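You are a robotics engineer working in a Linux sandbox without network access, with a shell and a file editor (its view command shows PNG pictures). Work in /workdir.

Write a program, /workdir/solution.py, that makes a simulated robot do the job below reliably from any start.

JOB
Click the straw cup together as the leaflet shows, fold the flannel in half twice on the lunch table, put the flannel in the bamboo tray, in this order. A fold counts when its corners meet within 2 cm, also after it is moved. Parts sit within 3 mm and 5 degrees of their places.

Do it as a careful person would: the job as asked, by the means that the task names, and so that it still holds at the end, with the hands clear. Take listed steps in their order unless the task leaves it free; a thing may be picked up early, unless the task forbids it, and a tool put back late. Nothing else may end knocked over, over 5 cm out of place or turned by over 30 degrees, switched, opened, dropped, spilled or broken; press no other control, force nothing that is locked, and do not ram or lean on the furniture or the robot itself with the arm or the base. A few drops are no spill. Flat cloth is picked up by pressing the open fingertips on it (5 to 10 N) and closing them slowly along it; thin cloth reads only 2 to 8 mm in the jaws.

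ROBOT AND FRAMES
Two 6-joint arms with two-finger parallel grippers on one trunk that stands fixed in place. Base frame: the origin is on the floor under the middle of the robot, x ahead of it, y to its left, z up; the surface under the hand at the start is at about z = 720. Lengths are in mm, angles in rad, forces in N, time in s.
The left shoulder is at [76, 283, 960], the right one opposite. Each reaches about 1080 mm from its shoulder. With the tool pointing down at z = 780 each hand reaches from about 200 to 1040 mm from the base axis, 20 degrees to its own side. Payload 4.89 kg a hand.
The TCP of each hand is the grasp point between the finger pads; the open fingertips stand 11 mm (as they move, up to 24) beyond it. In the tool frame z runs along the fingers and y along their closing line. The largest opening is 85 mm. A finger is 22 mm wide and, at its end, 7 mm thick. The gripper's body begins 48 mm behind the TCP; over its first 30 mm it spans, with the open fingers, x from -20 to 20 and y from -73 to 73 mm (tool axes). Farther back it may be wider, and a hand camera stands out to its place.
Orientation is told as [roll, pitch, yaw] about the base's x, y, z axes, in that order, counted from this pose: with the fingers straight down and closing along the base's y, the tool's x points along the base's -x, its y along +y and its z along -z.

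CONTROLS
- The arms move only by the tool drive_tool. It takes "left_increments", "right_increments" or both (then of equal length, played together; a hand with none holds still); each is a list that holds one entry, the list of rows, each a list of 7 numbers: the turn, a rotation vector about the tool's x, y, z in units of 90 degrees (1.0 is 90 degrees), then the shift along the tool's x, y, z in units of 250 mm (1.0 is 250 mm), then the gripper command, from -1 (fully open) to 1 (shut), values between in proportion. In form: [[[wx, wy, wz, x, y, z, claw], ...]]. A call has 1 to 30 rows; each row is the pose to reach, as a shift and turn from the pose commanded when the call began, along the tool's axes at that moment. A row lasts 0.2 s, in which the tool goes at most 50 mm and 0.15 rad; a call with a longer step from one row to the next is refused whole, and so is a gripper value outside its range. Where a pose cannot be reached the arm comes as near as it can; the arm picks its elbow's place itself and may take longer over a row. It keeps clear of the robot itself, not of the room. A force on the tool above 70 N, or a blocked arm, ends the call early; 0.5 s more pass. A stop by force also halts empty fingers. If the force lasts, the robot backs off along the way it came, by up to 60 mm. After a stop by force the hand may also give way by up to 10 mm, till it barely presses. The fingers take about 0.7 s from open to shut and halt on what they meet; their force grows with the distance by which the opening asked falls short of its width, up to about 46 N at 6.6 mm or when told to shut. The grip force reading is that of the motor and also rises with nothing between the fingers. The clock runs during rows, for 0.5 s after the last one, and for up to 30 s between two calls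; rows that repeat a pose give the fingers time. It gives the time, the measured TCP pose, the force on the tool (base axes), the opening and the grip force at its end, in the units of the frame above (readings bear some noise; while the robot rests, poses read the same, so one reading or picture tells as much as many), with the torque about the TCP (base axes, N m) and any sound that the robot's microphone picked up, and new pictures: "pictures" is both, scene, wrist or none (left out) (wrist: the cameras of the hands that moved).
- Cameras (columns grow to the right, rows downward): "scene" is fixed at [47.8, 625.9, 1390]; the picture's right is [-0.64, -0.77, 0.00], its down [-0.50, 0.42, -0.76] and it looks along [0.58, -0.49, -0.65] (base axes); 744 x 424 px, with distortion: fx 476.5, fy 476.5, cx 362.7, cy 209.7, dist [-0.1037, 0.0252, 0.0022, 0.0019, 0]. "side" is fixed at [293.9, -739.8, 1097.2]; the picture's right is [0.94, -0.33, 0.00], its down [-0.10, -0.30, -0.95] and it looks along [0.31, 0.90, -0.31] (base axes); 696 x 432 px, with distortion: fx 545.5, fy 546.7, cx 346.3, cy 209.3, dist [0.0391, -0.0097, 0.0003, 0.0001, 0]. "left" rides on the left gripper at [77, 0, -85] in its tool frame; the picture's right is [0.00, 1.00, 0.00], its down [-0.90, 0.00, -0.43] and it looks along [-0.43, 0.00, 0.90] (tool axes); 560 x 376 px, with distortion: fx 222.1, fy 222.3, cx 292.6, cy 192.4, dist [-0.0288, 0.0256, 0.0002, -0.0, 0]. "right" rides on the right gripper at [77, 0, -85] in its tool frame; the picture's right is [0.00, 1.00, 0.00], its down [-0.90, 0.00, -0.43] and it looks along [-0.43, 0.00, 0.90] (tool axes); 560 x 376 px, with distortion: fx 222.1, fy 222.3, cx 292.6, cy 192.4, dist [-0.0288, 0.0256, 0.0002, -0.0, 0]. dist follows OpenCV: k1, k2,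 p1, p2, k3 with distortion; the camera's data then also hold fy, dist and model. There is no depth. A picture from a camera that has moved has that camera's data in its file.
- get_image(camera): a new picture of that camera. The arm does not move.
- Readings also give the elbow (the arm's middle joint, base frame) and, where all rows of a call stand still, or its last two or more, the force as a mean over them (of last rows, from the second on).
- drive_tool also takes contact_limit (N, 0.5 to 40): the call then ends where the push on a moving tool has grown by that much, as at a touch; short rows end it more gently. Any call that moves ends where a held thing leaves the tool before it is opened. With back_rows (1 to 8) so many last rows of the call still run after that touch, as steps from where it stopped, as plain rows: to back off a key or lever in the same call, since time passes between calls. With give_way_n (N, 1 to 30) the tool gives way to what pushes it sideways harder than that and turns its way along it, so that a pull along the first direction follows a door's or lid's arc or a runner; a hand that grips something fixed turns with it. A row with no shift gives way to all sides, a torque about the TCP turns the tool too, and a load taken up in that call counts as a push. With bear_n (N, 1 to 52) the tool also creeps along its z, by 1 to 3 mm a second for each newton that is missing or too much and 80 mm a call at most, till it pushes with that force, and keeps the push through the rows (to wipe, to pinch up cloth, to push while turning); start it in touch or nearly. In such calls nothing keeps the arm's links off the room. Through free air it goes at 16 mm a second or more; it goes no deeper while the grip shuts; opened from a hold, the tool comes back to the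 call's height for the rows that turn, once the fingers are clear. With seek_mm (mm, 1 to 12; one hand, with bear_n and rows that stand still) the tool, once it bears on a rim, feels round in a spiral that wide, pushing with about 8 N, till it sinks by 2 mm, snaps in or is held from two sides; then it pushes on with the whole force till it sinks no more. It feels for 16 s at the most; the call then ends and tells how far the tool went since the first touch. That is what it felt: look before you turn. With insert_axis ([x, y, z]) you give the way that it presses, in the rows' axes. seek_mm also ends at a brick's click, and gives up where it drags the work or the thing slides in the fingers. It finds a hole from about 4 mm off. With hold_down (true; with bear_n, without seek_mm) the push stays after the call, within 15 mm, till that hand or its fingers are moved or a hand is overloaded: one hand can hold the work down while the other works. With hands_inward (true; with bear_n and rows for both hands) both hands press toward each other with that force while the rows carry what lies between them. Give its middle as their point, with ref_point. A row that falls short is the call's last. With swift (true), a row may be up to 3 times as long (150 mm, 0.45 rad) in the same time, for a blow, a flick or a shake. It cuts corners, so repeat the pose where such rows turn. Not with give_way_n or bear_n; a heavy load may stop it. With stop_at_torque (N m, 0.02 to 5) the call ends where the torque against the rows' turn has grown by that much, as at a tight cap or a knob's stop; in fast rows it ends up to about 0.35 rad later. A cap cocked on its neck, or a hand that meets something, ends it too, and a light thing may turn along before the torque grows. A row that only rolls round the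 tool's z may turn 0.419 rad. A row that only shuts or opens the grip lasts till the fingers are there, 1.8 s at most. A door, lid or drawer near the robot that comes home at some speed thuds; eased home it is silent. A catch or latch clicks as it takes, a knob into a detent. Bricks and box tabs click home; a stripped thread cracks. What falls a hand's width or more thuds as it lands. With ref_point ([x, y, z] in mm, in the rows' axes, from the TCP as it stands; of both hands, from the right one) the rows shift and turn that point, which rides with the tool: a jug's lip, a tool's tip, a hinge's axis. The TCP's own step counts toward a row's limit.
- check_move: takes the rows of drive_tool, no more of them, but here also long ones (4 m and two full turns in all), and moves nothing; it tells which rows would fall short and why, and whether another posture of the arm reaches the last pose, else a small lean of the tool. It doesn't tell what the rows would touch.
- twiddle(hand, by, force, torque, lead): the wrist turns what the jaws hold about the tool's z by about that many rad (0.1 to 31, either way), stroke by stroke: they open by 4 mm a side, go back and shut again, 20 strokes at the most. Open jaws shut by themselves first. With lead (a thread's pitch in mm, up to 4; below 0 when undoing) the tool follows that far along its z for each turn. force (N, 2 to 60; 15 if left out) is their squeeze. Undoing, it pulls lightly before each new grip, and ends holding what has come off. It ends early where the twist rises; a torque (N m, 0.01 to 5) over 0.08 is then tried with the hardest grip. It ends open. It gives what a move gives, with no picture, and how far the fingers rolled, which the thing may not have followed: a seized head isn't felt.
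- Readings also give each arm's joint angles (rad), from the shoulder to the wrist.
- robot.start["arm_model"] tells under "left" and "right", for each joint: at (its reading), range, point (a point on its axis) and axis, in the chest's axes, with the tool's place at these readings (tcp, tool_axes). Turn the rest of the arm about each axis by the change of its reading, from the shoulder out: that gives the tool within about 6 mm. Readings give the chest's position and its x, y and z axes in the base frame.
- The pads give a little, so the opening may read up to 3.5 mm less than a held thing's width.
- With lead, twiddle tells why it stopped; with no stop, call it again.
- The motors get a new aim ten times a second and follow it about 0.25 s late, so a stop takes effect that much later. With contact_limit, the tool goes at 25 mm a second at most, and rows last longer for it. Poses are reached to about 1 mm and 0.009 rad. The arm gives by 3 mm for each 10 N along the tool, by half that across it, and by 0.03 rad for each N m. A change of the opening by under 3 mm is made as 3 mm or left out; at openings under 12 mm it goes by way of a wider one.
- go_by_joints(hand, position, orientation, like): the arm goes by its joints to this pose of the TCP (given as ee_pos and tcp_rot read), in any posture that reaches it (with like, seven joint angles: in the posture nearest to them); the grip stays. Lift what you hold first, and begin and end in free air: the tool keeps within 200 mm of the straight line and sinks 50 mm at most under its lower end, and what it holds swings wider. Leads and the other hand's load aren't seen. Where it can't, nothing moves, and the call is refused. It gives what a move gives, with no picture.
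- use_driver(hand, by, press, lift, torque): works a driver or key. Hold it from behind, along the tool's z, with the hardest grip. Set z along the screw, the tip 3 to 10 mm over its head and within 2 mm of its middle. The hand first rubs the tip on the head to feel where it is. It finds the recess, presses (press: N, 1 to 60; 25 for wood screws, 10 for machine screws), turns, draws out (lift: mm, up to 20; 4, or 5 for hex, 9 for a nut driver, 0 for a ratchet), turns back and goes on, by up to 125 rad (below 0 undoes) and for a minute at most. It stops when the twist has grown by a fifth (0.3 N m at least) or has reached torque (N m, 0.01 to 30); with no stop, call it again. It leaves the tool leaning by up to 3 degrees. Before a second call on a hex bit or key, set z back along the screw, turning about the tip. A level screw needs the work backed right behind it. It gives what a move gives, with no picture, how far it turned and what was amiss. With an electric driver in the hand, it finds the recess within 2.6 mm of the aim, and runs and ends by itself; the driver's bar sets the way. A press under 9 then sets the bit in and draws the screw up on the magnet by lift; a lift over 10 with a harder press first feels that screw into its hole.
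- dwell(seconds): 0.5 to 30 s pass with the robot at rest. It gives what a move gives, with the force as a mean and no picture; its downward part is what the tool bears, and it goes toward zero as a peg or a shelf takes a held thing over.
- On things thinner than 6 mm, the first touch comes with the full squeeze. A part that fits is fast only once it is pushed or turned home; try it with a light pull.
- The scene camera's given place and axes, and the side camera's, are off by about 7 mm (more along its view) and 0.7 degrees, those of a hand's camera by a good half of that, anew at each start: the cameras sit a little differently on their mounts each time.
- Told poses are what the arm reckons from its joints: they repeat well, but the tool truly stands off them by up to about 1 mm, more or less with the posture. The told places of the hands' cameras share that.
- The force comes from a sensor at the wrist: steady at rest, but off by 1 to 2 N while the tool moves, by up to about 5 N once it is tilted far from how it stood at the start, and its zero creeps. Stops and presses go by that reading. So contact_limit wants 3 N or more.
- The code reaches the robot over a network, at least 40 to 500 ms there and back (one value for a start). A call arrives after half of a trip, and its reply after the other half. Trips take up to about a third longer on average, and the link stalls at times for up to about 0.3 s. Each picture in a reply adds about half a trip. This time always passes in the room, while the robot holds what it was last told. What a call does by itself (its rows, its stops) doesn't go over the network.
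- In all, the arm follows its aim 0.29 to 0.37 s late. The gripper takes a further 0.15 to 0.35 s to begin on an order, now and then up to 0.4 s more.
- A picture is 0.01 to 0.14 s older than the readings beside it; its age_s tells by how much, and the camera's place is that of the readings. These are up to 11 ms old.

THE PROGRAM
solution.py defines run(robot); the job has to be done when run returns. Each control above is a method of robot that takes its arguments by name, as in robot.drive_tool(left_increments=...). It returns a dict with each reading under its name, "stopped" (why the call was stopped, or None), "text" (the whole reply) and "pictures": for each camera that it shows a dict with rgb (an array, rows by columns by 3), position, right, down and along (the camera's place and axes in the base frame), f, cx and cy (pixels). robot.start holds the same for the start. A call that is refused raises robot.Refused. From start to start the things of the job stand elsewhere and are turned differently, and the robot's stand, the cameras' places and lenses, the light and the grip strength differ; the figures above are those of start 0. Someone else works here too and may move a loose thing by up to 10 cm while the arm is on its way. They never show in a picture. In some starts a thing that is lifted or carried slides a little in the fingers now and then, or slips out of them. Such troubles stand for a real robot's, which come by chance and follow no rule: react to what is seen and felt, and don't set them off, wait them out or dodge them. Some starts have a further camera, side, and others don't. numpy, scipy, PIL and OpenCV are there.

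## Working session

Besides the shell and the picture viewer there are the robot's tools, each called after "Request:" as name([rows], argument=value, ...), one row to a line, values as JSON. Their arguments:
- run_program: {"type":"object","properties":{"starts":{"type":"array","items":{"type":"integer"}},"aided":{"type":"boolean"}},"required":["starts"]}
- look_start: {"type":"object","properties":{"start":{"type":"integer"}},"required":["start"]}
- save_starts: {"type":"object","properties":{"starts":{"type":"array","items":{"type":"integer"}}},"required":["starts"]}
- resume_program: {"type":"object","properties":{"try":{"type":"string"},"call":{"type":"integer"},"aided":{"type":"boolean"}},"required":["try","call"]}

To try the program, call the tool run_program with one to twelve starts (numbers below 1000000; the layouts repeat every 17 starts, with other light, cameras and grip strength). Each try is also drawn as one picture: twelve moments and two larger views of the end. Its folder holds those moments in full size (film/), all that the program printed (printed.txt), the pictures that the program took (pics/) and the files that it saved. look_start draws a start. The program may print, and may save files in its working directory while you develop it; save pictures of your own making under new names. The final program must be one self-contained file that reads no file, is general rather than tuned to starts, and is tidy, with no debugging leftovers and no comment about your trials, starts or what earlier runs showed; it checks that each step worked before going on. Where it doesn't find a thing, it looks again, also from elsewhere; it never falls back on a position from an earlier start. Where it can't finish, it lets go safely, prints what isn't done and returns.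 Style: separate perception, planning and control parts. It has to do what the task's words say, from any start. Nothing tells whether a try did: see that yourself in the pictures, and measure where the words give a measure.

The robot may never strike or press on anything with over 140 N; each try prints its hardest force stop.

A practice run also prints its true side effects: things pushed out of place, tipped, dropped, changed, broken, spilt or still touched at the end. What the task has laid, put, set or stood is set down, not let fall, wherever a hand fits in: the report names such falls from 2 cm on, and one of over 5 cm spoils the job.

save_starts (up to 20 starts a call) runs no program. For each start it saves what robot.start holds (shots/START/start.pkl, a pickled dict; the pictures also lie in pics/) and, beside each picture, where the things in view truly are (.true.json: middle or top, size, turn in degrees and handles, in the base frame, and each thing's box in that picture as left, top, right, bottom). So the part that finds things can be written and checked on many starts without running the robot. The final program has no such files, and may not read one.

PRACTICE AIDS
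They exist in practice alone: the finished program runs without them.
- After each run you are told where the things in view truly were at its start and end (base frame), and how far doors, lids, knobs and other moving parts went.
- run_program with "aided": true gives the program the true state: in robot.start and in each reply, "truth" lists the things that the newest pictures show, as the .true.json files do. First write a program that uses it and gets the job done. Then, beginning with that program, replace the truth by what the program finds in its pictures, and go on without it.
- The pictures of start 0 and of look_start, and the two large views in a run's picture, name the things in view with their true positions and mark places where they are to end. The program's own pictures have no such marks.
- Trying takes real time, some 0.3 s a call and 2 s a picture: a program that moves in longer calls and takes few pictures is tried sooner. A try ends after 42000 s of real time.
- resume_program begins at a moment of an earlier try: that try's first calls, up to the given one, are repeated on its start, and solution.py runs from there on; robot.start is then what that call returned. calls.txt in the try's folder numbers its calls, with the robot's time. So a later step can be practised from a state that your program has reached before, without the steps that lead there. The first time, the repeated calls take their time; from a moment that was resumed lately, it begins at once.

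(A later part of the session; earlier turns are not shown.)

```bash
cd /workdir; ls runs | tail -3; python3 tmp/pk5.py 052 404 407 409 411 415 | cut -c1-140; grep REACH runs/052_start408/log.txt | cut -c1-420; sed -n '/>> put_in_tray/,$p' runs/052_start408/log.txt | grep -v CLOTH | cut -c1-200 | head -50
```

```text
052_start411
052_start412
052_start415
404
  seen g           z   0 y   0 l   B -235  375    3 |    3   -3    6 |    9   -1   11 |    6   -2   29 | c  -90   -2 max  9
  seen g           z   0 y   0 l   B -323   70    1 |    3   -1    6 |   10   -0   11 |    6   -2   29 | c  -91   -2 max  10
  peek g85.2/0.0   z 158 y  75 l31 B   40  -58    1 |    3   -2    6 |   10   -3   11 |    5   -3   29 | c  -89   20 max  10
  peek g85.2/0.1   z  90 y  89 l38 B    6   -1    1 |    3   -1    6 |   10   -0   11 |    6   -2   29 | c  -91   -2 max  10
  peek g85.2/0.1   z   9 y  89 l38 B   36   -2    1 |    3   -1    6 |   10   -0   11 |    6   -2   29 | c  -91   -2 max  10
  peek g67.2/0.1   z  52 y  89 l38 B   25   -1   33 |    1   -3   11 |    4    1   25 |   -6   -9   37 | c  -76   -3 max  14
  peek g19.2/1.1   z  44 y  89 l38 B    1   -1   33 |    2   -2   10 |    7    2   23 |    6   -6   30 | c  -76   -3 max  8
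  peek g10.0/24.0  z  39 y  89 l38 B   -1   -1   30 |    4   -2    8 |   11    2   20 |   11   -6   26 | c  -72   -2 max  13
  peek g10.0/23.2  z 222 y  89 l38 B   -1   -1  213 |    4   -2    8 |   12    2   19 |   12   -6   25 | c  -24    0 max  13
  peek g9.5/22.6   z 223 y   5 l15 B    2   -1  214 |    0   -5    8 |    3   -1   22 |    1   -9   27 | c  -11   -8 max  9
  peek g9.5/22.6   z 164 y -50 l38 B   -3    1  155 |    4   -7    7 |   12   -5   19 |   12  -15   24 | c  -28   -6 max  19
  peek g10.0/23.6  z  46 y -50 l38 B   -2    1   36 |    4   -7    8 |   12   -5   20 |   12  -14   25 | c  -73   -5 max  18
  peek g53.6/0.1   z  40 y -50 l16 B    0    2    8 |    7   -8    5 |   16   -5   11 |   14  -15   20 | c  -86   -6 max  21
  peek g53.6/0.1   z  99 y -50 l15 B   -1    1    8 |    7   -8    5 |   16   -4   10 |   14  -15   20 | c  -87   -5 max  20
  seen g85.2/0.2   z 205 y  -0 l8  B   42  -35    8 |    8   -8    5 |   16   -3   10 |   14  -14   20 | c  -87  -10 max  20
407
  seen g           z   0 y   0 l   B -291  446    3 |    3   -3    6 |    6    5   11 |    3   -1   26 | c  -93    3 max  9
  seen g           z   0 y   0 l   B -416   48   -1 |    3   -3    8 |    7    5   14 |    3   -2   29 | c  -92    2 max  9
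  peek g84.9/0.1   z 157 y  73 l31 B   42  -65   -1 |    2   -4    8 |    8    3   14 |    2   -3   29 | c  -89   23 max  9
  peek g84.9/0.0   z  90 y  86 l38 B   10   -6   -1 |    3   -3    8 |    7    4   14 |    3   -2   29 | c  -92    2 max  9
  peek g84.9/0.0   z   8 y  86 l38 B   40   -6   -1 |    3   -3    8 |    7    4   14 |    3   -2   29 | c  -92    2 max  9
  peek g66.7/0.1   z  52 y  86 l38 B   27   -7   39 |   -1   -3    9 |    3    6   21 |   -6   -7   32 | c  -76    2 max  16
  peek g18.3/1.3   z  44 y  86 l38 B    3   -8   38 |    1   -3    7 |    6    7   18 |    4   -5   25 | c  -76    3 max  12
  peek g8.7/44.3   z  40 y  86 l38 B    1   -8   36 |    3   -2    5 |   11    7   15 |   12   -5   19 | c  -72    4 max  13
  peek g8.7/44.1   z 222 y  86 l38 B    1   -8  218 |    2   -3    5 |   11    7   15 |   12   -6   19 | c  -29    4 max  14
  peek g8.7/43.2   z 222 y   2 l32 B    2   -6  219 |    1   -5    5 |    8    4   15 |    8  -10   20 | c  -24    1 max  14
  peek g9.3/44.3   z  44 y -12 l39 B    2   -5   41 |    2   -6    5 |   10    3   15 |   10  -10   19 | c  -76    2 max  14
  peek g53.6/0.0   z  40 y -12 l17 B    8   -4    8 |    1   -9    6 |    9    3    9 |    9  -14   17 | c  -92    0 max  17
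  peek g53.6/0.0   z  99 y -12 l15 B    6   -4    8 |    1   -9    6 |    9    3    9 |    9  -14   17 | c  -92    0 max  17
  seen g85.2/0.0   z 205 y   0 l8  B   79  -55    8 |    2   -9    6 |    9    4    9 |   10  -14   17 | c  -92   -7 max  17
409
  seen g           z   0 y   0 l   B -223  469    3 |   -2   -2    8 |   -6  -12   12 |   -6    1   31 | c  -99    2 max  13
  seen g           z   0 y   0 l   B -355  147   -1 |   -1   -3   10 |   -5  -12   14 |   -4    0   32 | c  -97    2 max  13
  peek g85.3/0.0   z 157 y  72 l31 B   51  -61   -1 |   -2   -3   10 |   -8  -10   14 |   -4    1   32 | c  -94   25 max  13
  peek g85.3/0.0   z  91 y  86 l38 B   19    2   -1 |   -1   -3   10 |   -5  -12   14 |   -4    0   32 | c  -97    2 max  13
  peek g85.3/0.1   z   9 y  86 l38 B   30    1  -16 |   18   -2   26 |   14  -11   29 |   15    1   48 | c  -78    2 max  18
  peek g66.8/0.0   z  53 y  86 l38 B   20    1   28 |   -4   -7   27 |   -5  -16   31 |  -35  -11   44 | c  -66    2 max  36
  peek g19.5/1.1   z  44 y  86 l38 B   -3    1   28 |   12   -3   15 |   13  -17   24 |   -4   -8   20 | c  -66    2 max  21
  peek g10.4/37.3  z  40 y  86 l38 B   -6    1   25 |   12   -3   16 |   15  -17   23 |    2   -8   16 | c  -62    2 max  23
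  peek g10.4/36.3  z 222 y  86 l38 B   -6    1  207 |   12   -3   16 |   15  -17   23 |    2   -8   16 | c  -20    0 max  23
  peek g9.9/34.8   z 223 y   0 l20 B   -2    1  207 |    7   -1   19 |    8  -19   28 |   -2  -10   16 | c  -15   -4 max  21
  peek g9.9/34.8   z 133 y -42 l38 B   -6    2  119 |   12   -1   15 |   16  -20   21 |    3  -12   16 | c  -30    1 max  25
  peek g9.9/36.3   z  46 y -42 l39 B   -5    3   32 |   11   -2   14 |   16  -21   21 |    2  -13   15 | c  -65   -1 max  26
  peek g54.3/0.6   z  40 y -43 l17 B   10    3    8 |    2   -3    7 |    4  -20   11 |    2  -14   32 | c  -91    1 max  20
  peek g54.3/0.1   z 100 y -42 l15 B   10    4    8 |    1   -3    5 |    2  -20   10 |    3  -13   30 | c  -91   -1 max  20
  seen g85.3/0.0   z 205 y  -0 l8  B   47  -44    8 |    1   -3    5 |    3  -20   10 |    3  -13   30 | c  -91   -5 max  20
411
  seen g           z   0 y   0 l   B -274  480    3 |   -3    0    6 |   -2   -1   11 |    2    1   28 | c  -94    5 max  5
  seen g           z   0 y   0 l   B -423   53    1 |   -2   -1    6 |   -1   -1   12 |    3   -0   29 | c  -93    4 max  5
  peek g85.3/0.1   z 158 y  76 l31 B   47  -61    1 |   -2   -0    6 |   -1   -1   12 |    3   -1   29 | c  -90   25 max  5
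  peek g85.3/0.2   z  90 y  89 l38 B   13   -0    1 |   -2   -1    6 |   -1   -1   12 |    3   -0   29 | c  -93    5 max  5
  peek g85.3/0.1   z   9 y  89 l38 B   43   -1    1 |   -2   -1    6 |   -1   -1   12 |    3   -0   29 | c  -93    5 max  5
  peek g67.1/0.1   z  53 y  89 l38 B   28   -2   40 |   -4    1    7 |   -5    0   15 |  -11   -8   33 | c  -76    6 max  14
  peek g19.2/0.3   z  44 y  89 l38 B    6   -3   41 |   -3    2    4 |   -2    2   11 |    2   -4   23 | c  -78    6 max  8
  peek g9.1/36.8   z  40 y  89 l38 B    3   -2   38 |    0    1    2 |    2    1    8 |   10   -5   18 | c  -76    7 max  12
  peek g9.1/36.6   z 222 y  89 l38 B    4   -2  220 |   -1    1    3 |    1    1    8 |    9   -5   18 | c  -31    5 max  12
  peek g9.1/35.6   z 223 y   4 l29 B    4   -1  221 |   -1    1    3 |    0    0    8 |    7   -8   20 | c  -30   -0 max  11
  peek g9.1/36.3   z  90 y -18 l38 B    2   -0   87 |   -0   -1    3 |    2   -3    9 |    9  -10   18 | c  -65    3 max  14
  peek g9.1/36.3   z  46 y -18 l38 B    3   -1   44 |   -1   -1    3 |    2   -2    8 |    9   -9   18 | c  -78    5 max  13
  peek g54.1/0.1   z  39 y -17 l16 B    7   -0    8 |   -1   -1    6 |    2   -2   11 |    9  -12   17 | c  -93    3 max  15
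  peek g54.1/0.0   z  98 y -18 l15 B    6   -0    8 |   -1   -1    6 |    2   -2   11 |    9  -12   16 | c  -93    5 max  15
  seen g85.3/0.0   z 205 y  -0 l8  B   78  -59    8 |   -1   -1    6 |    2   -1   11 |   10  -11   16 | c  -93   -6 max  15
415
  seen g           z   0 y   0 l   B -321  324    3 |    1   -2    5 |    2  -13    4 |   -1  -10   17 | c  -94   -5 max  13
  seen g           z   0 y   0 l   B -377   -8  -14 |    7   -1   14 |    8  -14   17 |    6  -10   32 | c  -87   -6 max  16
  peek g85.2/0.1   z 157 y  73 l31 B   44  -51  -14 |    6   -3   14 |    5  -15   17 |    4  -12   32 | c  -85   15 max  16
  peek g85.2/0.0   z  90 y  86 l38 B   10    9  -14 |    7   -1   14 |    8  -14   17 |    6  -10   32 | c  -87   -5 max  16
  peek g85.2/0.1   z   9 y  86 l38 B   27    9  -19 |    9   -1   10 |   15  -13   17 |   19  -10   37 | c  -74   -5 max  22
  peek g67.2/0.2   z  53 y  86 l38 B   18    9   25 |    6   -1   28 |   11  -15   34 |   -1  -18   46 | c  -62   -5 max  18
  peek g19.6/0.9   z  45 y  86 l38 B   -5    8   26 |   14   -3   21 |   19  -18   25 |   12  -18   36 | c  -63   -5 max  26
  peek g10.0/38.6  z  40 y  86 l38 B   -8    8   24 |   15   -3   20 |   19  -18   26 |   17  -18   32 | c  -60   -4 max  26
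  peek g9.6/38.3   z 221 y  86 l38 B   -7    9  205 |   14   -3   20 |   18  -18   26 |   17  -18   32 | c  -16   -4 max  25
  peek g9.6/38.2   z 222 y   1 l23 B   -3    8  203 |    7    1   24 |   11  -18   33 |    7  -20   36 | c  -12   -9 max  21
  peek g9.6/37.5   z 118 y -35 l38 B   -8   10  102 |   14   -1   21 |   19  -21   27 |   16  -24   32 | c  -34   -7 max  29
  peek g9.6/38.0   z  45 y -35 l38 B   -8   10   29 |   15   -2   21 |   19  -21   27 |   16  -24   31 | c  -61   -6 max  29
  peek g54.0/0.1   z  41 y -35 l17 B   12   10    8 |    5   -5    5 |    1  -25    5 |    3  -25   19 | c  -92   -6 max  25
  peek g54.0/0.0   z  99 y -35 l15 B   10   10    8 |    5   -5    5 |    1  -25    5 |    3  -25   20 | c  -92   -6 max  25
  seen g84.8/0.0   z 206 y   0 l8  B   60  -39    8 |    6   -4    5 |    4  -25    5 |    6  -25   20 | c  -91  -19 max  25
   REACH (Way([286.7, 198.3, 89.6] yaw 90 lean 38), Way([286.7, 198.3, 32.6] yaw 90 lean 38), Way([317.0, 198.5, 8.6] yaw 90 lean 38)) left hand would fall short: row 4, 5, 6, 7, 8, 9, 10, 11, 12 (row 4: the arm would meet the robot's body; short by 104.0 mm and 0.401 rad; no clear posture reaches the last pose from here; it does with the tool turned by [-0.14, -0.192, -0.122] rad about the base axes)
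   REACH (Way([290.2, 198.4, 86.6] yaw 90 lean 32), Way([290.2, 198.4, 29.6] yaw 90 lean 32), Way([316.4, 198.4, 5.6] yaw 90 lean 32)) left hand would fall short: row 4, 5, 6, 7, 8, 9, 10, 11, 12 (row 4: the arm would meet the robot's body; short by 81.0 mm and 0.297 rad; no clear posture reaches the last pose from here; it does with the tool turned by [-0.157, -0.192, -0.105] rad about the base axes)
   REACH (Way([292.8, 198.4, 83.9] yaw 90 lean 27), Way([292.8, 198.4, 26.9] yaw 90 lean 27), Way([312.8, 198.4, 9.3] yaw 90 lean 27)) left hand would fall short: row 4, 5, 6, 7, 8, 9, 10, 11, 12 (row 4: the arm would meet the robot's body; short by 57.0 mm and 0.209 rad; no clear posture reaches the last pose from here; it does with the tool turned by [-0.157, -0.192, -0.087] rad about the base axes)
   REACH (Way([295.2, 198.4, 80.9] yaw 90 lean 22), Way([295.2, 198.4, 23.9] yaw 90 lean 22), Way([310.4, 198.4, 13.0] yaw 90 lean 22)) left hand would fall short: row 4, 5, 6, 7, 8, 9, 10, 11, 12 (row 4: the arm would meet the robot's body; short by 29.0 mm and 0.105 rad; another posture of the arm reaches the last pose)
>> put_in_tray
>> carry_to_tray
   355.2 r n6 [596.2, 155.9, 52.6] > [596.9, 155.8, 53.2] y4 l0 F[0.3, 0.6, -0.5] g85.1/0.0 wrist  
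   361.7 r n26 [485.3, 179.8, 12.6] > [485.5, 179.2, 12.3] y45 l0 F[0.1, 0.3, -0.2] g85.1/0.0 wrist  
   363.5 r n2 [485.3, 179.8, 72.6] > [486.2, 179.8, 72.6] y45 l0 F[0.2, 0.6, -0.6] g85.1/0.1 wrist  
>> observe right [369.0, 113.5, 0.0] 8 300
   367.0 r n11 [433.4, 113.5, 205.1] > [433.3, 113.7, 205.4] y0 l8 F[-0.1, 1.0, -0.6] g85.1/0.2 wrist  
<< find_flannel . Patch(whole True area 0.355 c [389.0, 137.0] hd -44.8 sides [85.0, 218.0, 186.0, 296.0] rag 56 corners [[280.0, 262.0], [268.0, 177.0], [408.0, 10.0], [546.0, 134.0]] tips [[304.3, 2
<< observe  Patch(whole True area 0.355 c [389.0, 137.0] hd -44.8 sides [85.0, 218.0, 186.0, 296.0] rag 56 corners [[280.0, 262.0], [268.0, 177.0], [408.0, 10.0], [546.0, 134.0]] tips [[304.3, 256.8],
>> find_tray
   371.2 r n14 [519.0, -381.5, 260.0] > [518.8, -382.0, 261.4] y0 l0 F[-0.1, 0.9, -0.4] g85.1/0.1  
   373.7 l n7 [648.4, 408.5, 305.1] > [648.2, 409.2, 304.8] y-0 l8 F[0.2, 0.1, 0.7] g84.7/0.0 wrist  
<< find_rectangle (.) Rect([520.6, 414.8, 18.0] 20.0)
<< find_tray  Rect([520.6, 414.8, 18.0] 20.0)
   TRUE tray ([519.0, 421.0, 729.0], 20.0)
   REACH (Way([286.7, 198.3, 89.6] yaw 90 lean 38), Way([286.7, 198.3, 32.6] yaw 90 lean 38), Way([317.0, 198.5, 8.6] yaw 90 lean 38)) left hand would fall short: row 4, 5, 6, 7, 8, 9, 10, 11, 12 (row
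   REACH (Way([290.2, 198.4, 86.6] yaw 90 lean 32), Way([290.2, 198.4, 29.6] yaw 90 lean 32), Way([316.4, 198.4, 5.6] yaw 90 lean 32)) left hand would fall short: row 4, 5, 6, 7, 8, 9, 10, 11, 12 (row
   REACH (Way([292.8, 198.4, 83.9] yaw 90 lean 27), Way([292.8, 198.4, 26.9] yaw 90 lean 27), Way([312.8, 198.4, 9.3] yaw 90 lean 27)) left hand would fall short: row 4, 5, 6, 7, 8, 9, 10, 11, 12 (row
   REACH (Way([295.2, 198.4, 80.9] yaw 90 lean 22), Way([295.2, 198.4, 23.9] yaw 90 lean 22), Way([310.4, 198.4, 13.0] yaw 90 lean 22)) left hand would fall short: row 4, 5, 6, 7, 8, 9, 10, 11, 12 (ro
!! carry_to_tray: the left hand does not reach the flannel
>> let_go
>> let_go
>> observe left [389.0, 137.4, 0.0] 12 300
   379.7 l n12 [453.4, 137.4, 205.1] > [454.1, 137.6, 205.1] y0 l8 F[0.8, 0.3, 0.5] g84.7/0.0 wrist  
<< find_flannel . Patch(whole True area 0.348 c [382.0, 145.0] hd 42.0 sides [306.0, 177.0, 266.0, 62.0] rag 51 corners [[244.0, 271.0], [397.0, 6.0], [529.0, 124.0], [307.0, 270.0]] tips [[266.4, 219
<< observe  Patch(whole True area 0.348 c [382.0, 145.0] hd 42.0 sides [306.0, 177.0, 266.0, 62.0] rag 51 corners [[244.0, 271.0], [397.0, 6.0], [529.0, 124.0], [307.0, 270.0]] tips [[266.4, 219.8], [
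>> carry_to_tray
   382.8 l n8 [549.0, 378.5, 250.0] > [549.0, 379.1, 250.4] y-0 l0 F[0.1, -0.3, 0.0] g84.7/0.0  
   387.2 r n17 [457.1, 212.5, 52.6] > [457.7, 212.8, 52.5] y42 l0 F[0.5, 0.4, -0.3] g85.1/0.0 wrist  
!! carry_to_tray: the right hand does not reach
>> let_go
>> let_go
   395.4 r n3 [513.8, 271.5, 12.9] > [513.7, 271.5, 13.0] y45 l0 F[0.2, 0.4, -0.5] g85.1/0.1  
   396.7 r n9 [513.8, 271.5, 215.0] > [513.7, 271.5, 22.6] y45 l0 F[0.0, 0.6, -0.7] g85.1/0.0 True right hand out of reach, approached as far as the arm can: row 1 (row 1: the arm would meet the other
>> observe left [382.3, 145.1, 0.0] 12 300
!! observe: the right hand does not reach
>> let_go
>> let_go
   399.8 r n3 [513.6, 271.4, 22.5] > [513.6, 271.5, 22.6] y45 l0 F[-0.1, 0.7, -0.7] g85.1/0.1  
   401.1 r n8 [513.6, 271.4, 215.0] > [513.6, 271.5, 22.6] y45 l0 F[0.1, 0.6, -0.5] g85.1/0.1 True right hand out of reach, approached as far as the arm can: row 1 (row 1: the arm would meet the other
!! put_in_tray: the right hand does not reach
>> let_go
>> let_go
   402.9 r n3 [513.6, 271.5, 22.6] > [513.6, 271.5, 22.6] y45 l0 F[0.0, 0.6, -0.6] g85.1/0.1  
   404.2 r n8 [513.6, 271.5, 215.0] > [513.6, 271.5, 22.6] y45 l0 F[0.1, 0.6, -0.6] g85.1/0.1 True right hand out of reach, approached as far as the arm can: row 1 (row 1: the arm would meet the other
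REAL 926
```

```bash
cd /workdir && ls && ls runs | tail -15 && wc -l src/*.py && cp -r src src_052 && ls runs/052_start408 runs/052_start408/pics | head -80
```

```text
keep
pics
runs
shots
solution.py
src
src_018
src_021
src_023
src_025
src_028
src_029
src_030
src_032
src_033
src_035
src_037
src_039
src_043
src_044
start0
tmp
049_start393
050_start393
051_start393
052_start402
052_start403
052_start404
052_start405
052_start406
052_start407
052_start408
052_start409
052_start410
052_start411
052_start412
052_start415
   234 src/a_head.py
    98 src/b_view.py
   288 src/c_parts.py
   163 src/d_table.py
   226 src/e_plan.py
   203 src/f_clothplan.py
   218 src/g_control.py
   379 src/h_cup.py
   228 src/i_flannel.py
    23 src/j_run.py
  2060 total
runs/052_start408:
calls.txt
film
film.png
log.txt
pics
printed.txt
solution.py

runs/052_start408/pics:
000_left.json
000_left.png
000_right.json
000_right.png
000_scene.json
000_scene.png
000_side.json
000_side.png
002_right.json
002_right.png
003_right.json
003_right.png
008_right.json
008_right.png
010_right.json
010_right.png
011_right.json
011_right.png
013_right.json
013_right.png
015_right.json
015_right.png
016_right.json
016_right.png
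021_right.json
021_right.png
029_right.json
029_right.png
030_right.json
030_right.png
031_right.json
031_right.png
034_left.json
034_left.png
041_left.json
041_left.png
072_right.json
072_right.png
079_right.json
079_right.png
103_right.json
103_right.png
120_right.json
120_right.png
121_right.json
121_right.png
122_right.json
122_right.png
123_right.json
123_right.png
124_right.json
124_right.png
127_left.json
127_left.png
132_left.json
132_left.png
134_right.json
134_right.png
136_right.json
136_right.png
```

```bash
cd /workdir && cat src/a_head.py src/i_flannel.py
```

```text
"""Assemble the straw cup, fold the flannel twice and put it in the bamboo tray.

Lengths are in mm and angles in degrees. x and y are those of the robot's base;
z is the height above the table top.
"""
import re
from collections import namedtuple
from contextlib import suppress
from dataclasses import dataclass, replace
from functools import partial
from itertools import combinations, product

import cv2
import numpy as np
from scipy.ndimage import map_coordinates
from scipy.optimize import least_squares
from scipy.spatial.transform import Rotation

# ---------------------------------------------------------------------------
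# What is known of the robot and the things
# ---------------------------------------------------------------------------

TABLE_HEIGHT = 720.0
WIDE_OPEN = 85.0
CAMERA_PLACE = np.array([77.0, 0.0, -85.0])     # in the tool frame
SHOULDER_LEVEL, WRIST_LENGTH, WRIST_REACH = 240.0, 242.0, 897.0
GIVE = .3                                       # mm for each N along the tool
TRAVEL_LEVEL = 215.0

BOARD_SIDES, BOARD_THICKNESS = (165.0, 230.0), 8.0
HANDLE_MIDDLE, HANDLE_TOP = 55.0, 72.0
STAND_TOP = 45.0
CLICK_FORCE, SEATING_FORCE, SIDEWAYS_FORCE = 52.0, 22.0, 14.0

TRAY_SIDE, TRAY_RIM, TRAY_FLOOR = 204.0, 18.0, 5.0
CLOTH_SIDE = 292.0
FOUR_LAYERS = 4.0                               # the least that they read in the jaws
CORNER_FLAP, FIRST_FLAP, SECOND_FLAP = 52.0, 34.0, 52.0     # cloth taken between the fingers
# Where a fold sets its corner down, toward the robot and to the left of the corner below. The right one of the
# first fold stays short, because the second fold takes that layer round the inner, shorter way.
FIRST_FOLD_AIM = {1: (4.0, 9.0), -1: (7.0, 21.0)}
SECOND_FOLD_AIM = (0.0, 15.0)
# A fold's arch in eight steps: the heights above its end, and how far each hand of the first one bows inward.
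FIRST_ARCH = (37, 55, 65, 60, 42, 24, 15, 12)
SECOND_ARCH = (39, 55, 66, 69, 64, 51, 33, 12)
BOW = {1: (2, 4, 7, 9, 10, 7, 3, 0), -1: (7, 18, 31, 43, 45, 34, 13, 0)}
SECOND_HOLD = 30.0                              # how far from the near hem the second fold takes hold
PINNING_LEAN = -12.0
CARRYING_LEANS = (38.0, 32.0, 27.0, 22.0)       # the more the better, as far as the arm reaches
OVERHANG = 30.0                                 # of the packet's corner, so that a finger gets under it
RELEASE = 27.0
PACKET_TOP = 22.0                               # under a light touch
FINGER_ROOM = 42.0                              # that a pinch needs between a corner and the tray
ASTRAY = 23.0                                   # how far off the middle of the free strip the flat cloth may lie
CARRYING_HEIGHT = 205.0                         # at which the hanging packet clears the tray's rim

X, Y, Z = np.eye(3)


@dataclass(frozen=True)
class Kind:
    """A round part of the cup."""
    name: str
    section: tuple      # closed outline (radius, height), outer wall first
    creases: tuple      # corners of the section that show as edges from above
    colours: tuple      # ranges: least and most hue, least and most saturation
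    seat: float         # height of its foot in the finished cup
    entry: float        # height of its foot where it starts to engage
    grip_at: float      # height of the fingertips above its foot
    grip_width: float
    opening: float      # jaws before the grip
    hidden: float = 0   # height below which something else usually covers it
    clicks: bool = False
    contrast: tuple = None      # for a pale part: the mix of red, green and blue in which it stands out
    coloured: float = 0         # height below which its upright wall takes on the table's colour

    @property
    def height(self):
        return max(h for _, h in self.section)

    @property
    def radius(self):
        return max(r for r, _ in self.section)


HOLDER = Kind('holder', ((0, 0), (34, 0), (34, 46), (30.5, 46), (30.5, 8), (0, 8)), (2, 3),
              ((150, 186, .2, 1),), seat=0, entry=0, grip_at=44, grip_width=6, opening=44, hidden=14)
LINER = Kind('liner', ((0, 0), (30, 0), (30, 90), (27.5, 90), (27.5, 3), (0, 3)), (2, 3),
             ((0, 360, 0, .27),), seat=8, entry=46, grip_at=66, grip_width=60, opening=82, hidden=56,
             contrast=(0, 0, 1), coloured=89)
BAND = Kind('band', ((30.5, 0), (33.5, 0), (33.5, 14), (30.5, 14)), (),
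            ((250, 320, .16, 1),), seat=46, entry=98, grip_at=3, grip_width=67, opening=85)
LID = Kind('lid', ((4.5, 0), (33, 0), (33, 14), (11, 14), (11, 28), (4.5, 28)), (5,),
           ((45, 66, .45, 1), (41, 66, .6, 1), (38, 66, .78, 1)),
           seat=89, entry=98, grip_at=15.5, grip_width=22, opening=48, clicks=True)
STRAW = Kind('straw', ((0, 0), (4, 0), (4, 100), (8, 100), (8, 114), (4, 114), (4, 124), (0, 124)), (),
             ((186, 225, .2, 1),), seat=17, entry=117, grip_at=101, grip_width=16, opening=38, hidden=42,
             contrast=(-1, 0, 1), coloured=100)
MOUTHPIECE = Kind('mouthpiece', ((0, 0), (7.4, 0), (7.4, 16), (4.5, 30), (0, 30)), (),
                  ((322, 368, .2, 1),), seat=131, entry=141, grip_at=2.5, grip_width=15, opening=38, clicks=True)
COVER = Kind('cover', ((0, 0), (14.5, 0), (14.5, 65), (12, 68), (0, 68)), (),
             ((68, 125, .25, 1),), seat=101, entry=117, grip_at=40, grip_width=29, opening=52, clicks=True)
PARTS = (LINER, BAND, LID, STRAW, MOUTHPIECE, COVER)    # in the leaflet's order


class Trouble(Exception):
    """A step cannot be finished."""


# ---------------------------------------------------------------------------
# Geometry
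# ---------------------------------------------------------------------------

def unit(v):
    v = np.asarray(v, float)
    return v / np.maximum(np.linalg.norm(v, axis=-1, keepdims=True), 1e-9)


def distance(a, b):
    """Distance as seen from above."""
    return float(np.hypot(a[0] - b[0], a[1] - b[1]))


def at(point, z):
    return np.array([point[0], point[1], z], float)


def heading(v):
    return float(np.degrees(np.arctan2(v[1], v[0])))


def towards(angle):
    return np.array([np.cos(np.radians(angle)), np.sin(np.radians(angle)), 0.0])


def wrap(angle, period=360):
    return (angle + period / 2) % period - period / 2


def turn(axis, angle):
    return Rotation.from_rotvec(unit(axis) * np.radians(angle)).as_matrix()


def angle_between(a, b):
    return float(np.degrees(np.arccos(np.clip(unit(a) @ unit(b), -1, 1))))


def frame_on(axis):
    """Axes (as columns) whose third is the given one."""
    first = unit(np.cross(Y if abs(axis[1]) < .9 else X, axis))
    return np.column_stack([first, np.cross(axis, first), axis])


def pointing_down(yaw):
    """Tool axes with the fingers down; the camera is on the side of -towards(yaw)."""
    return turn(Z, yaw) @ np.diag([-1.0, 1.0, -1.0])


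def leaned(axes, side, angle):
    """The tool axes with the wrist leaned toward a side."""
    return turn(np.cross(Z, side), angle) @ axes


def finger_reach(gap):
    """How far the fingertips stand beyond the TCP at this opening."""
    return 24 - 57.15 * (1 - np.sqrt(1 - (gap / 114.3 - .103) ** 2))


def hand_boxes(gap):
    """Boxes (low corner, high corner) in the tool frame that cover camera, body, knuckles and fingers."""
    half, tip = gap / 2, finger_reach(gap)
    boxes = [((35, -28, -125), (105, 28, -72)),
             ((-40, -64, -170), (40, 64, -78)),
             ((-20, -half - 31, -78), (20, half + 31, -48))]
    for low, high, width, start, end in ((0, 9, 11, tip - 22, tip), (0, 15, 12, tip - 40, tip - 22),
                                         (0, 31, 20, -48, tip - 40)):
        boxes += [((-width, half + low, start), (width, half + high, end)),
                  ((-width, -half - high, start), (width, -half - low, end))]
    return np.array(boxes, float)


def box_corners(boxes):
    return boxes[:, :1] + np.array(list(product((0, 1), repeat=3))) * (boxes[:, 1:] - boxes[:, :1])


@dataclass(frozen=True)
class Body:
    """A part at a place: the middle of its foot and the direction of its axis."""
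    kind: Kind
    foot: np.ndarray
    axis: np.ndarray

    def point(self, height):
        return self.foot + self.axis * height

    @property
    def middle(self):
        return self.point(self.kind.height / 2)

    @property
    def tilt(self):
        return angle_between(self.axis, Z)

    @property
    def lying(self):
        return self.tilt > 40

    @property
    def lowest_seen(self):
        """Its height from which on nothing is likely to cover it."""
        return 0 if self.lying else self.kind.hidden

    def surface(self, spacing=5.0, lowest=0.0):
        """Points spread over its walls."""
        rings, section = [], np.array(self.kind.section, float)
        for a, b in zip(section, np.roll(section, -1, 0)):
            count = int(np.ceil(np.linalg.norm(b - a) / spacing))
            for r, h in a + np.outer((np.arange(count) + .5) / count, b - a):
                if h >= lowest:
                    t = np.linspace(0, 2 * np.pi, max(6, int(2 * np.pi * r / spacing)), endpoint=False)
                    rings.append(np.column_stack([r * np.cos(t), r * np.sin(t), np.full(len(t), h)]))
        return self.foot + np.vstack(rings) @ frame_on(self.axis).T

    def coloured_surface(self, spacing, lowest):
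        return self.surface(spacing, lowest if self.lying else max(lowest, self.kind.coloured))

    def carried(self, origin, axes):
        """The body, given in a frame, in the coordinates that the frame is given in."""
        return Body(self.kind, origin + axes @ self.foot, axes @ self.axis)

    def seen_from(self, origin, axes):
        return Body(self.kind, (self.foot - origin) @ axes, self.axis @ axes)


# ---------------------------------------------------------------------------
# The job: the flannel
# ---------------------------------------------------------------------------

class FlannelJob:
    """Both hands spread the flannel and fold it once; the left one folds it again and takes it to the tray."""

    def __init__(self, rig, scene):
        self.rig, self.scene, self.left, self.right = rig, scene, rig.left, rig.right
        self.sides = {rig.left: 1, rig.right: -1}
        self.patch = None           # the flannel as last seen
        self.laid = False           # once it has been, its near hem is the one that hung free
        self.floor = {}             # the table's level as each hand's outer finger last felt it
        self.facing = 135.0         # heading from its middle to where its four corners meet once it is folded

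    def spot(self, ahead, aside=0.0, z=0.0):
        """A place counted from the table's edge and the middle of the free strip."""
        return np.array([self.scene.edge + ahead, self.scene.cloth_line + aside, z])

    def park(self, arm):
        side = self.sides[arm]
        place = self.spot(200, 308, 250) if arm is self.left else self.spot(170, -452, 260)
        if side * (arm.aim.place[1] - place[1]) < -30 or arm.aim.place[2] < TRAVEL_LEVEL:
            arm.go(*arm.over_to(Way(place, pointing_down(0), WIDE_OPEN)))

    def look_down(self, arm, place, height):
        self.park(self.right if arm is self.left else self.left)
        return arm.look(*arm.over_to(camera_on(place, height, arm.base), 150))

    def observe(self, arm, near, level=3.0, height=420.0):
        """Find the whole flannel, from above; level is how high its outline lies."""
        for shift in (0, 0, 0, 200 * Y, -400 * Y):
            patch = find_flannel(self.look_down(arm, near + shift, height), self.scene.edge, level)
            if patch and patch.whole:
                self.patch = patch
                return patch
            near, height = patch.centre if patch else near + shift, min(height + 35, 470)
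        raise Trouble('the flannel is not to be seen as a whole')

    def feel_heights(self, arm, pinch):
        """Touch down with one fingertip after the other; gives the heights of the inner and the outer one."""
        def touch(inner, outer):
            start = replace(pinch, lean=30).pose(inner, outer, pinch.opening)
            arm.go(start._replace(opening=pinch.opening), step=10)
            if not arm.touch(start.place - 35 * Z, 3.5, step=3):
                raise Trouble('the fingers met nothing where the flannel should be')
            return np.array([inner, outer]) + arm.tcp[2] - start.place[2]

        inner, _ = touch(pinch.thickness + 14, 22)
        _, outer = touch(inner + 14, min(inner - pinch.thickness, 5) + 6)
        return inner, outer

    def find_footing(self, arm, pinch, steps):
        """Feel the heights; where the outer finger lands on the board or on the cloth, step off it."""
        inner, outer = self.feel_heights(arm, pinch)
        for _ in range(steps):
            if outer > self.floor.get(arm, .7) + 1.1:
                arm.shift(15 * Z)
                if self.scene.inset(pinch.spot + (pinch.opening + 7) * pinch.outward)[0] > -15:
                    pinch.opening -= 6
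                else:
                    pinch.spot = pinch.spot + 7 * pinch.outward
                inner, outer = self.feel_heights(arm, pinch)
        if outer > (2.5 if steps else BOARD_THICKNESS + 3):
            raise Trouble('the outer finger does not get down to the table')
        if steps:
            self.floor[arm] = outer
        return inner, outer

    def pinch(self, pinches, force=10.0, steps=2):
        """Set the open fingers on the cloth and close them along it; gives the height of the cloth's top."""
        drive = self.rig.drive
        drive({arm: arm.over_to(p.pose(p.thickness + 30, 38, p.opening)._replace(opening=p.opening), 130)
               for arm, p in pinches.items()})
        heights = {arm: self.find_footing(arm, p, steps) for arm, p in pinches.items()}
        drive({arm: pinches[arm].closing(inner - GIVE * force - .7, outer - GIVE * force)
               for arm, (inner, outer) in heights.items()}, hold=1, lenient=True)
        drive({arm: [Way(arm.aim.place + 15 * Z)] for arm in pinches}, step=10)
        self.check_hold(*pinches)
        return max(inner for inner, _ in heights.values())

    @staticmethod
    def hold(*arms):
        return min(arm.gap for arm in arms) > .6

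    def check_hold(self, *arms):
        if not self.hold(*arms):
            raise Trouble('the flannel is not between the fingers')

    def slide(self, arm, start, goal, spin=0.0):
        """Push the cloth over the table under the open fingertips."""
        arm.go(*arm.over_to(Way(at(start, 75), pointing_down(70), WIDE_OPEN)))
        if not arm.touch(at(start, 8), 4):
            raise Trouble('the fingers met nothing where the flannel should be')
        z = arm.tcp[2] - 1.5
        arm.go(Way(at(start, z)), Way(at(goal, z), pointing_down(70 + spin)), Way(at(goal, z + 4)), step=20)
        arm.shift(50 * Z)

    def corners_to_lift(self):
        """Two neighbouring corners, the right one first, after bringing them within reach of both hands."""
        tray = self.find_tray() if self.laid else None
        self.observe(self.left, self.patch.centre if self.patch else self.spot(250, 128))
        goal = self.spot(180, -27)
        for remaining in (3, 2, 1, 0):
            pairs = self.patch.corner_pairs(-X if self.laid else X)
            if not pairs:
                raise Trouble('the flannel shows no two corners')
            right, left = sorted(pairs[0], key=lambda tip: tip.place[1])
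            askew = heading(left.place - right.place) - 90
            crowding = max(0, FINGER_ROOM - beyond_rim(left.place, tray)) if tray else 0
            if not remaining or abs(askew) < 50 and distance(self.patch.centre, goal) < 90 and not crowding:
                return right, left
            if abs(askew) < 50 and crowding:
                self.slide(self.left, self.patch.centre, self.patch.centre - (crowding + 12) * Y)
            else:
                self.slide(self.left, self.patch.centre, goal, np.clip(-askew, -45, 45))
            self.observe(self.left, goal + 25 * X, height=380)

    def lay_out(self):
        """Lift the flannel by two corners, let it hang out and draw it flat onto the table."""
        drive = self.rig.drive
        tips = self.corners_to_lift()
        self.park(self.left)
        for arm in (self.right, self.left):
            self.pinch({arm: corner_pinch(tips, self.patch.centre, self.sides[arm], arm.base)}, 9, steps=0)
        drive({arm: [Way(at(arm.aim.place, 160), pointing_down(arm.yaw)),
                     Way(self.spot(155, side * 95, 350), pointing_down(-70 * side))]
               for arm, side in self.sides.items()}, step=35)
        drive({arm: [Way(self.spot(155, side * 165, 350))] for arm, side in self.sides.items()},
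              step=3, contact_limit=3)
        self.check_hold(*self.sides)
        drive({arm: laying_ways(self.scene, arm.tcp[1] - 3 * side, side) for arm, side in self.sides.items()}, step=28)
        drive({arm: smoothing_ways(arm.aim, side) for arm, side in self.sides.items()}, step=20)
        self.laid = True

    def lies_neatly(self, folds):
        """Look whether the flannel lies as it should after so many folds."""
        ahead, aside, level, height = ((225, -12, 3, 420), (95, 110, 5, 330), (105, 105, 12, 300))[folds]
        return self.observe(self.right, self.spot(ahead, aside), level, height).is_neat(folds)

    def keep_to_the_strip(self):
        """Draw a flat flannel that has come to lie near the board or the tray back to the middle."""
        astray = self.scene.cloth_line - self.patch.centre[1]
        if abs(astray) > ASTRAY:
            start = self.patch.centre + np.sign(astray) * .4 * CLOTH_SIDE * Y
            self.slide(self.right, start, start + astray * Y)
            if not self.lies_neatly(0):
                raise Trouble('the flannel does not lie flat')

    def turn_over(self, folds):
        """Carry out the hands' parts in a fold."""
        self.pinch({arm: fold.pinch for arm, fold in folds.items()}, 11)
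        self.rig.drive({arm: fold.over() for arm, fold in folds.items()}, step=20)
        if not self.hold(*folds):
            self.rig.drive({arm: fold.back() for arm, fold in folds.items()}, step=20)
        self.check_hold(*folds)
        self.rig.drive({arm: fold.out() for arm, fold in folds.items()}, step=20)

    def fold_once(self):
        """Carry the far hem over onto the near one."""
        self.keep_to_the_strip()
        self.turn_over({arm: first_fold(self.patch.corners(), side) for arm, side in self.sides.items()})

    def fold_again(self):
        """Carry the strip's right end over onto its left end."""
        self.park(self.right)
        self.turn_over({self.left: second_fold(self.patch)})

    def fold(self):
        """Lay out, fold and fold again; a look after each step tells whether to go on, repeat it or begin anew."""
        steps, done = (self.lay_out, self.fold_once, self.fold_again), 0
        for _ in range(9):
            with suppress(Trouble):
                persist(self.rig, steps[done], 1)
            done = next((count for count in (done + 1, done) if count and self.lies_neatly(count - 1)), 0)
            if done == len(steps):
                return
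        raise Trouble('it does not come to lie neatly')

    def find_tray(self):
        near = self.spot(235, 338, TRAY_RIM)
        for shift, height in ((0, 400), (-60 * X, 440), (80 * Y + 60 * X, 440)):
            view = self.look_down(self.left, near + shift, height)
            tray = find_rectangle([view], (TRAY_SIDE,) * 2, near, 180)
            if tray:
                return tray
        raise Trouble('the tray is nowhere to be seen')

    def bring_to_edge(self):
        """Push the packet till the corner where the flannel's four corners meet juts out over the table's edge."""
        arm = self.right
        self.park(self.left)
        ways = push_to_edge(self.patch, self.facing, self.scene.edge, self.floor.get(arm, 0) + 2.5)
        arm.go(*arm.over_to(ways[0]._replace(place=ways[0].place + 40 * Z), 130))
        arm.go(*ways, step=8)
        arm.shift(60 * Z)
        self.facing = 180.0
        self.observe(arm, at((self.scene.edge + 20, self.patch.centre[1] - 35), 0), 8, 300)

    def carry_to_tray(self):
        """Take the packet by all four corners, so that they cannot shift, and lay it in the tray; gives the tray."""
        arm = self.left
        self.bring_to_edge()
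        tray = self.find_tray()
        plans = (jutting_corner_pinch(self.patch, lean) for lean in CARRYING_LEANS)
        pinch, approach, closing = next((plan for plan in plans if arm.can_reach(*plan[1])), (None,) * 3)
        if not pinch:
            raise Trouble('the left hand does not reach the flannel')
        arm.go(*arm.over_to(approach[0], 130))
        arm.go(*approach[1:], step=12)
        arm.go(*closing, step=6, hold=1)
        ways, there = carry_ways(pinch, self.patch.centre, tray)
        arm.go(*ways, step=20)
        self.check_hold(arm)
        arm.go(*there.opening_up(RELEASE, TRAY_FLOOR + 6), step=20)
        self.facing, tray = heading(there.outward), self.find_tray()
        if beyond_rim(self.observe(arm, tray.centre, 12, 300).centre, tray) > -20:
            raise Trouble('the flannel does not come to lie in the tray')
        return tray

    def put_in_tray(self):
        tray = persist(self.rig, self.carry_to_tray, 3, lambda: self.observe(self.left, self.patch.centre, 12, 300))
        if beyond_rim(self.patch.border, tray) > 15:
            raise Trouble('the flannel hangs over the rim')
        if not self.patch.is_neat(2):
            raise Trouble('the flannel has come apart on the way')
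```

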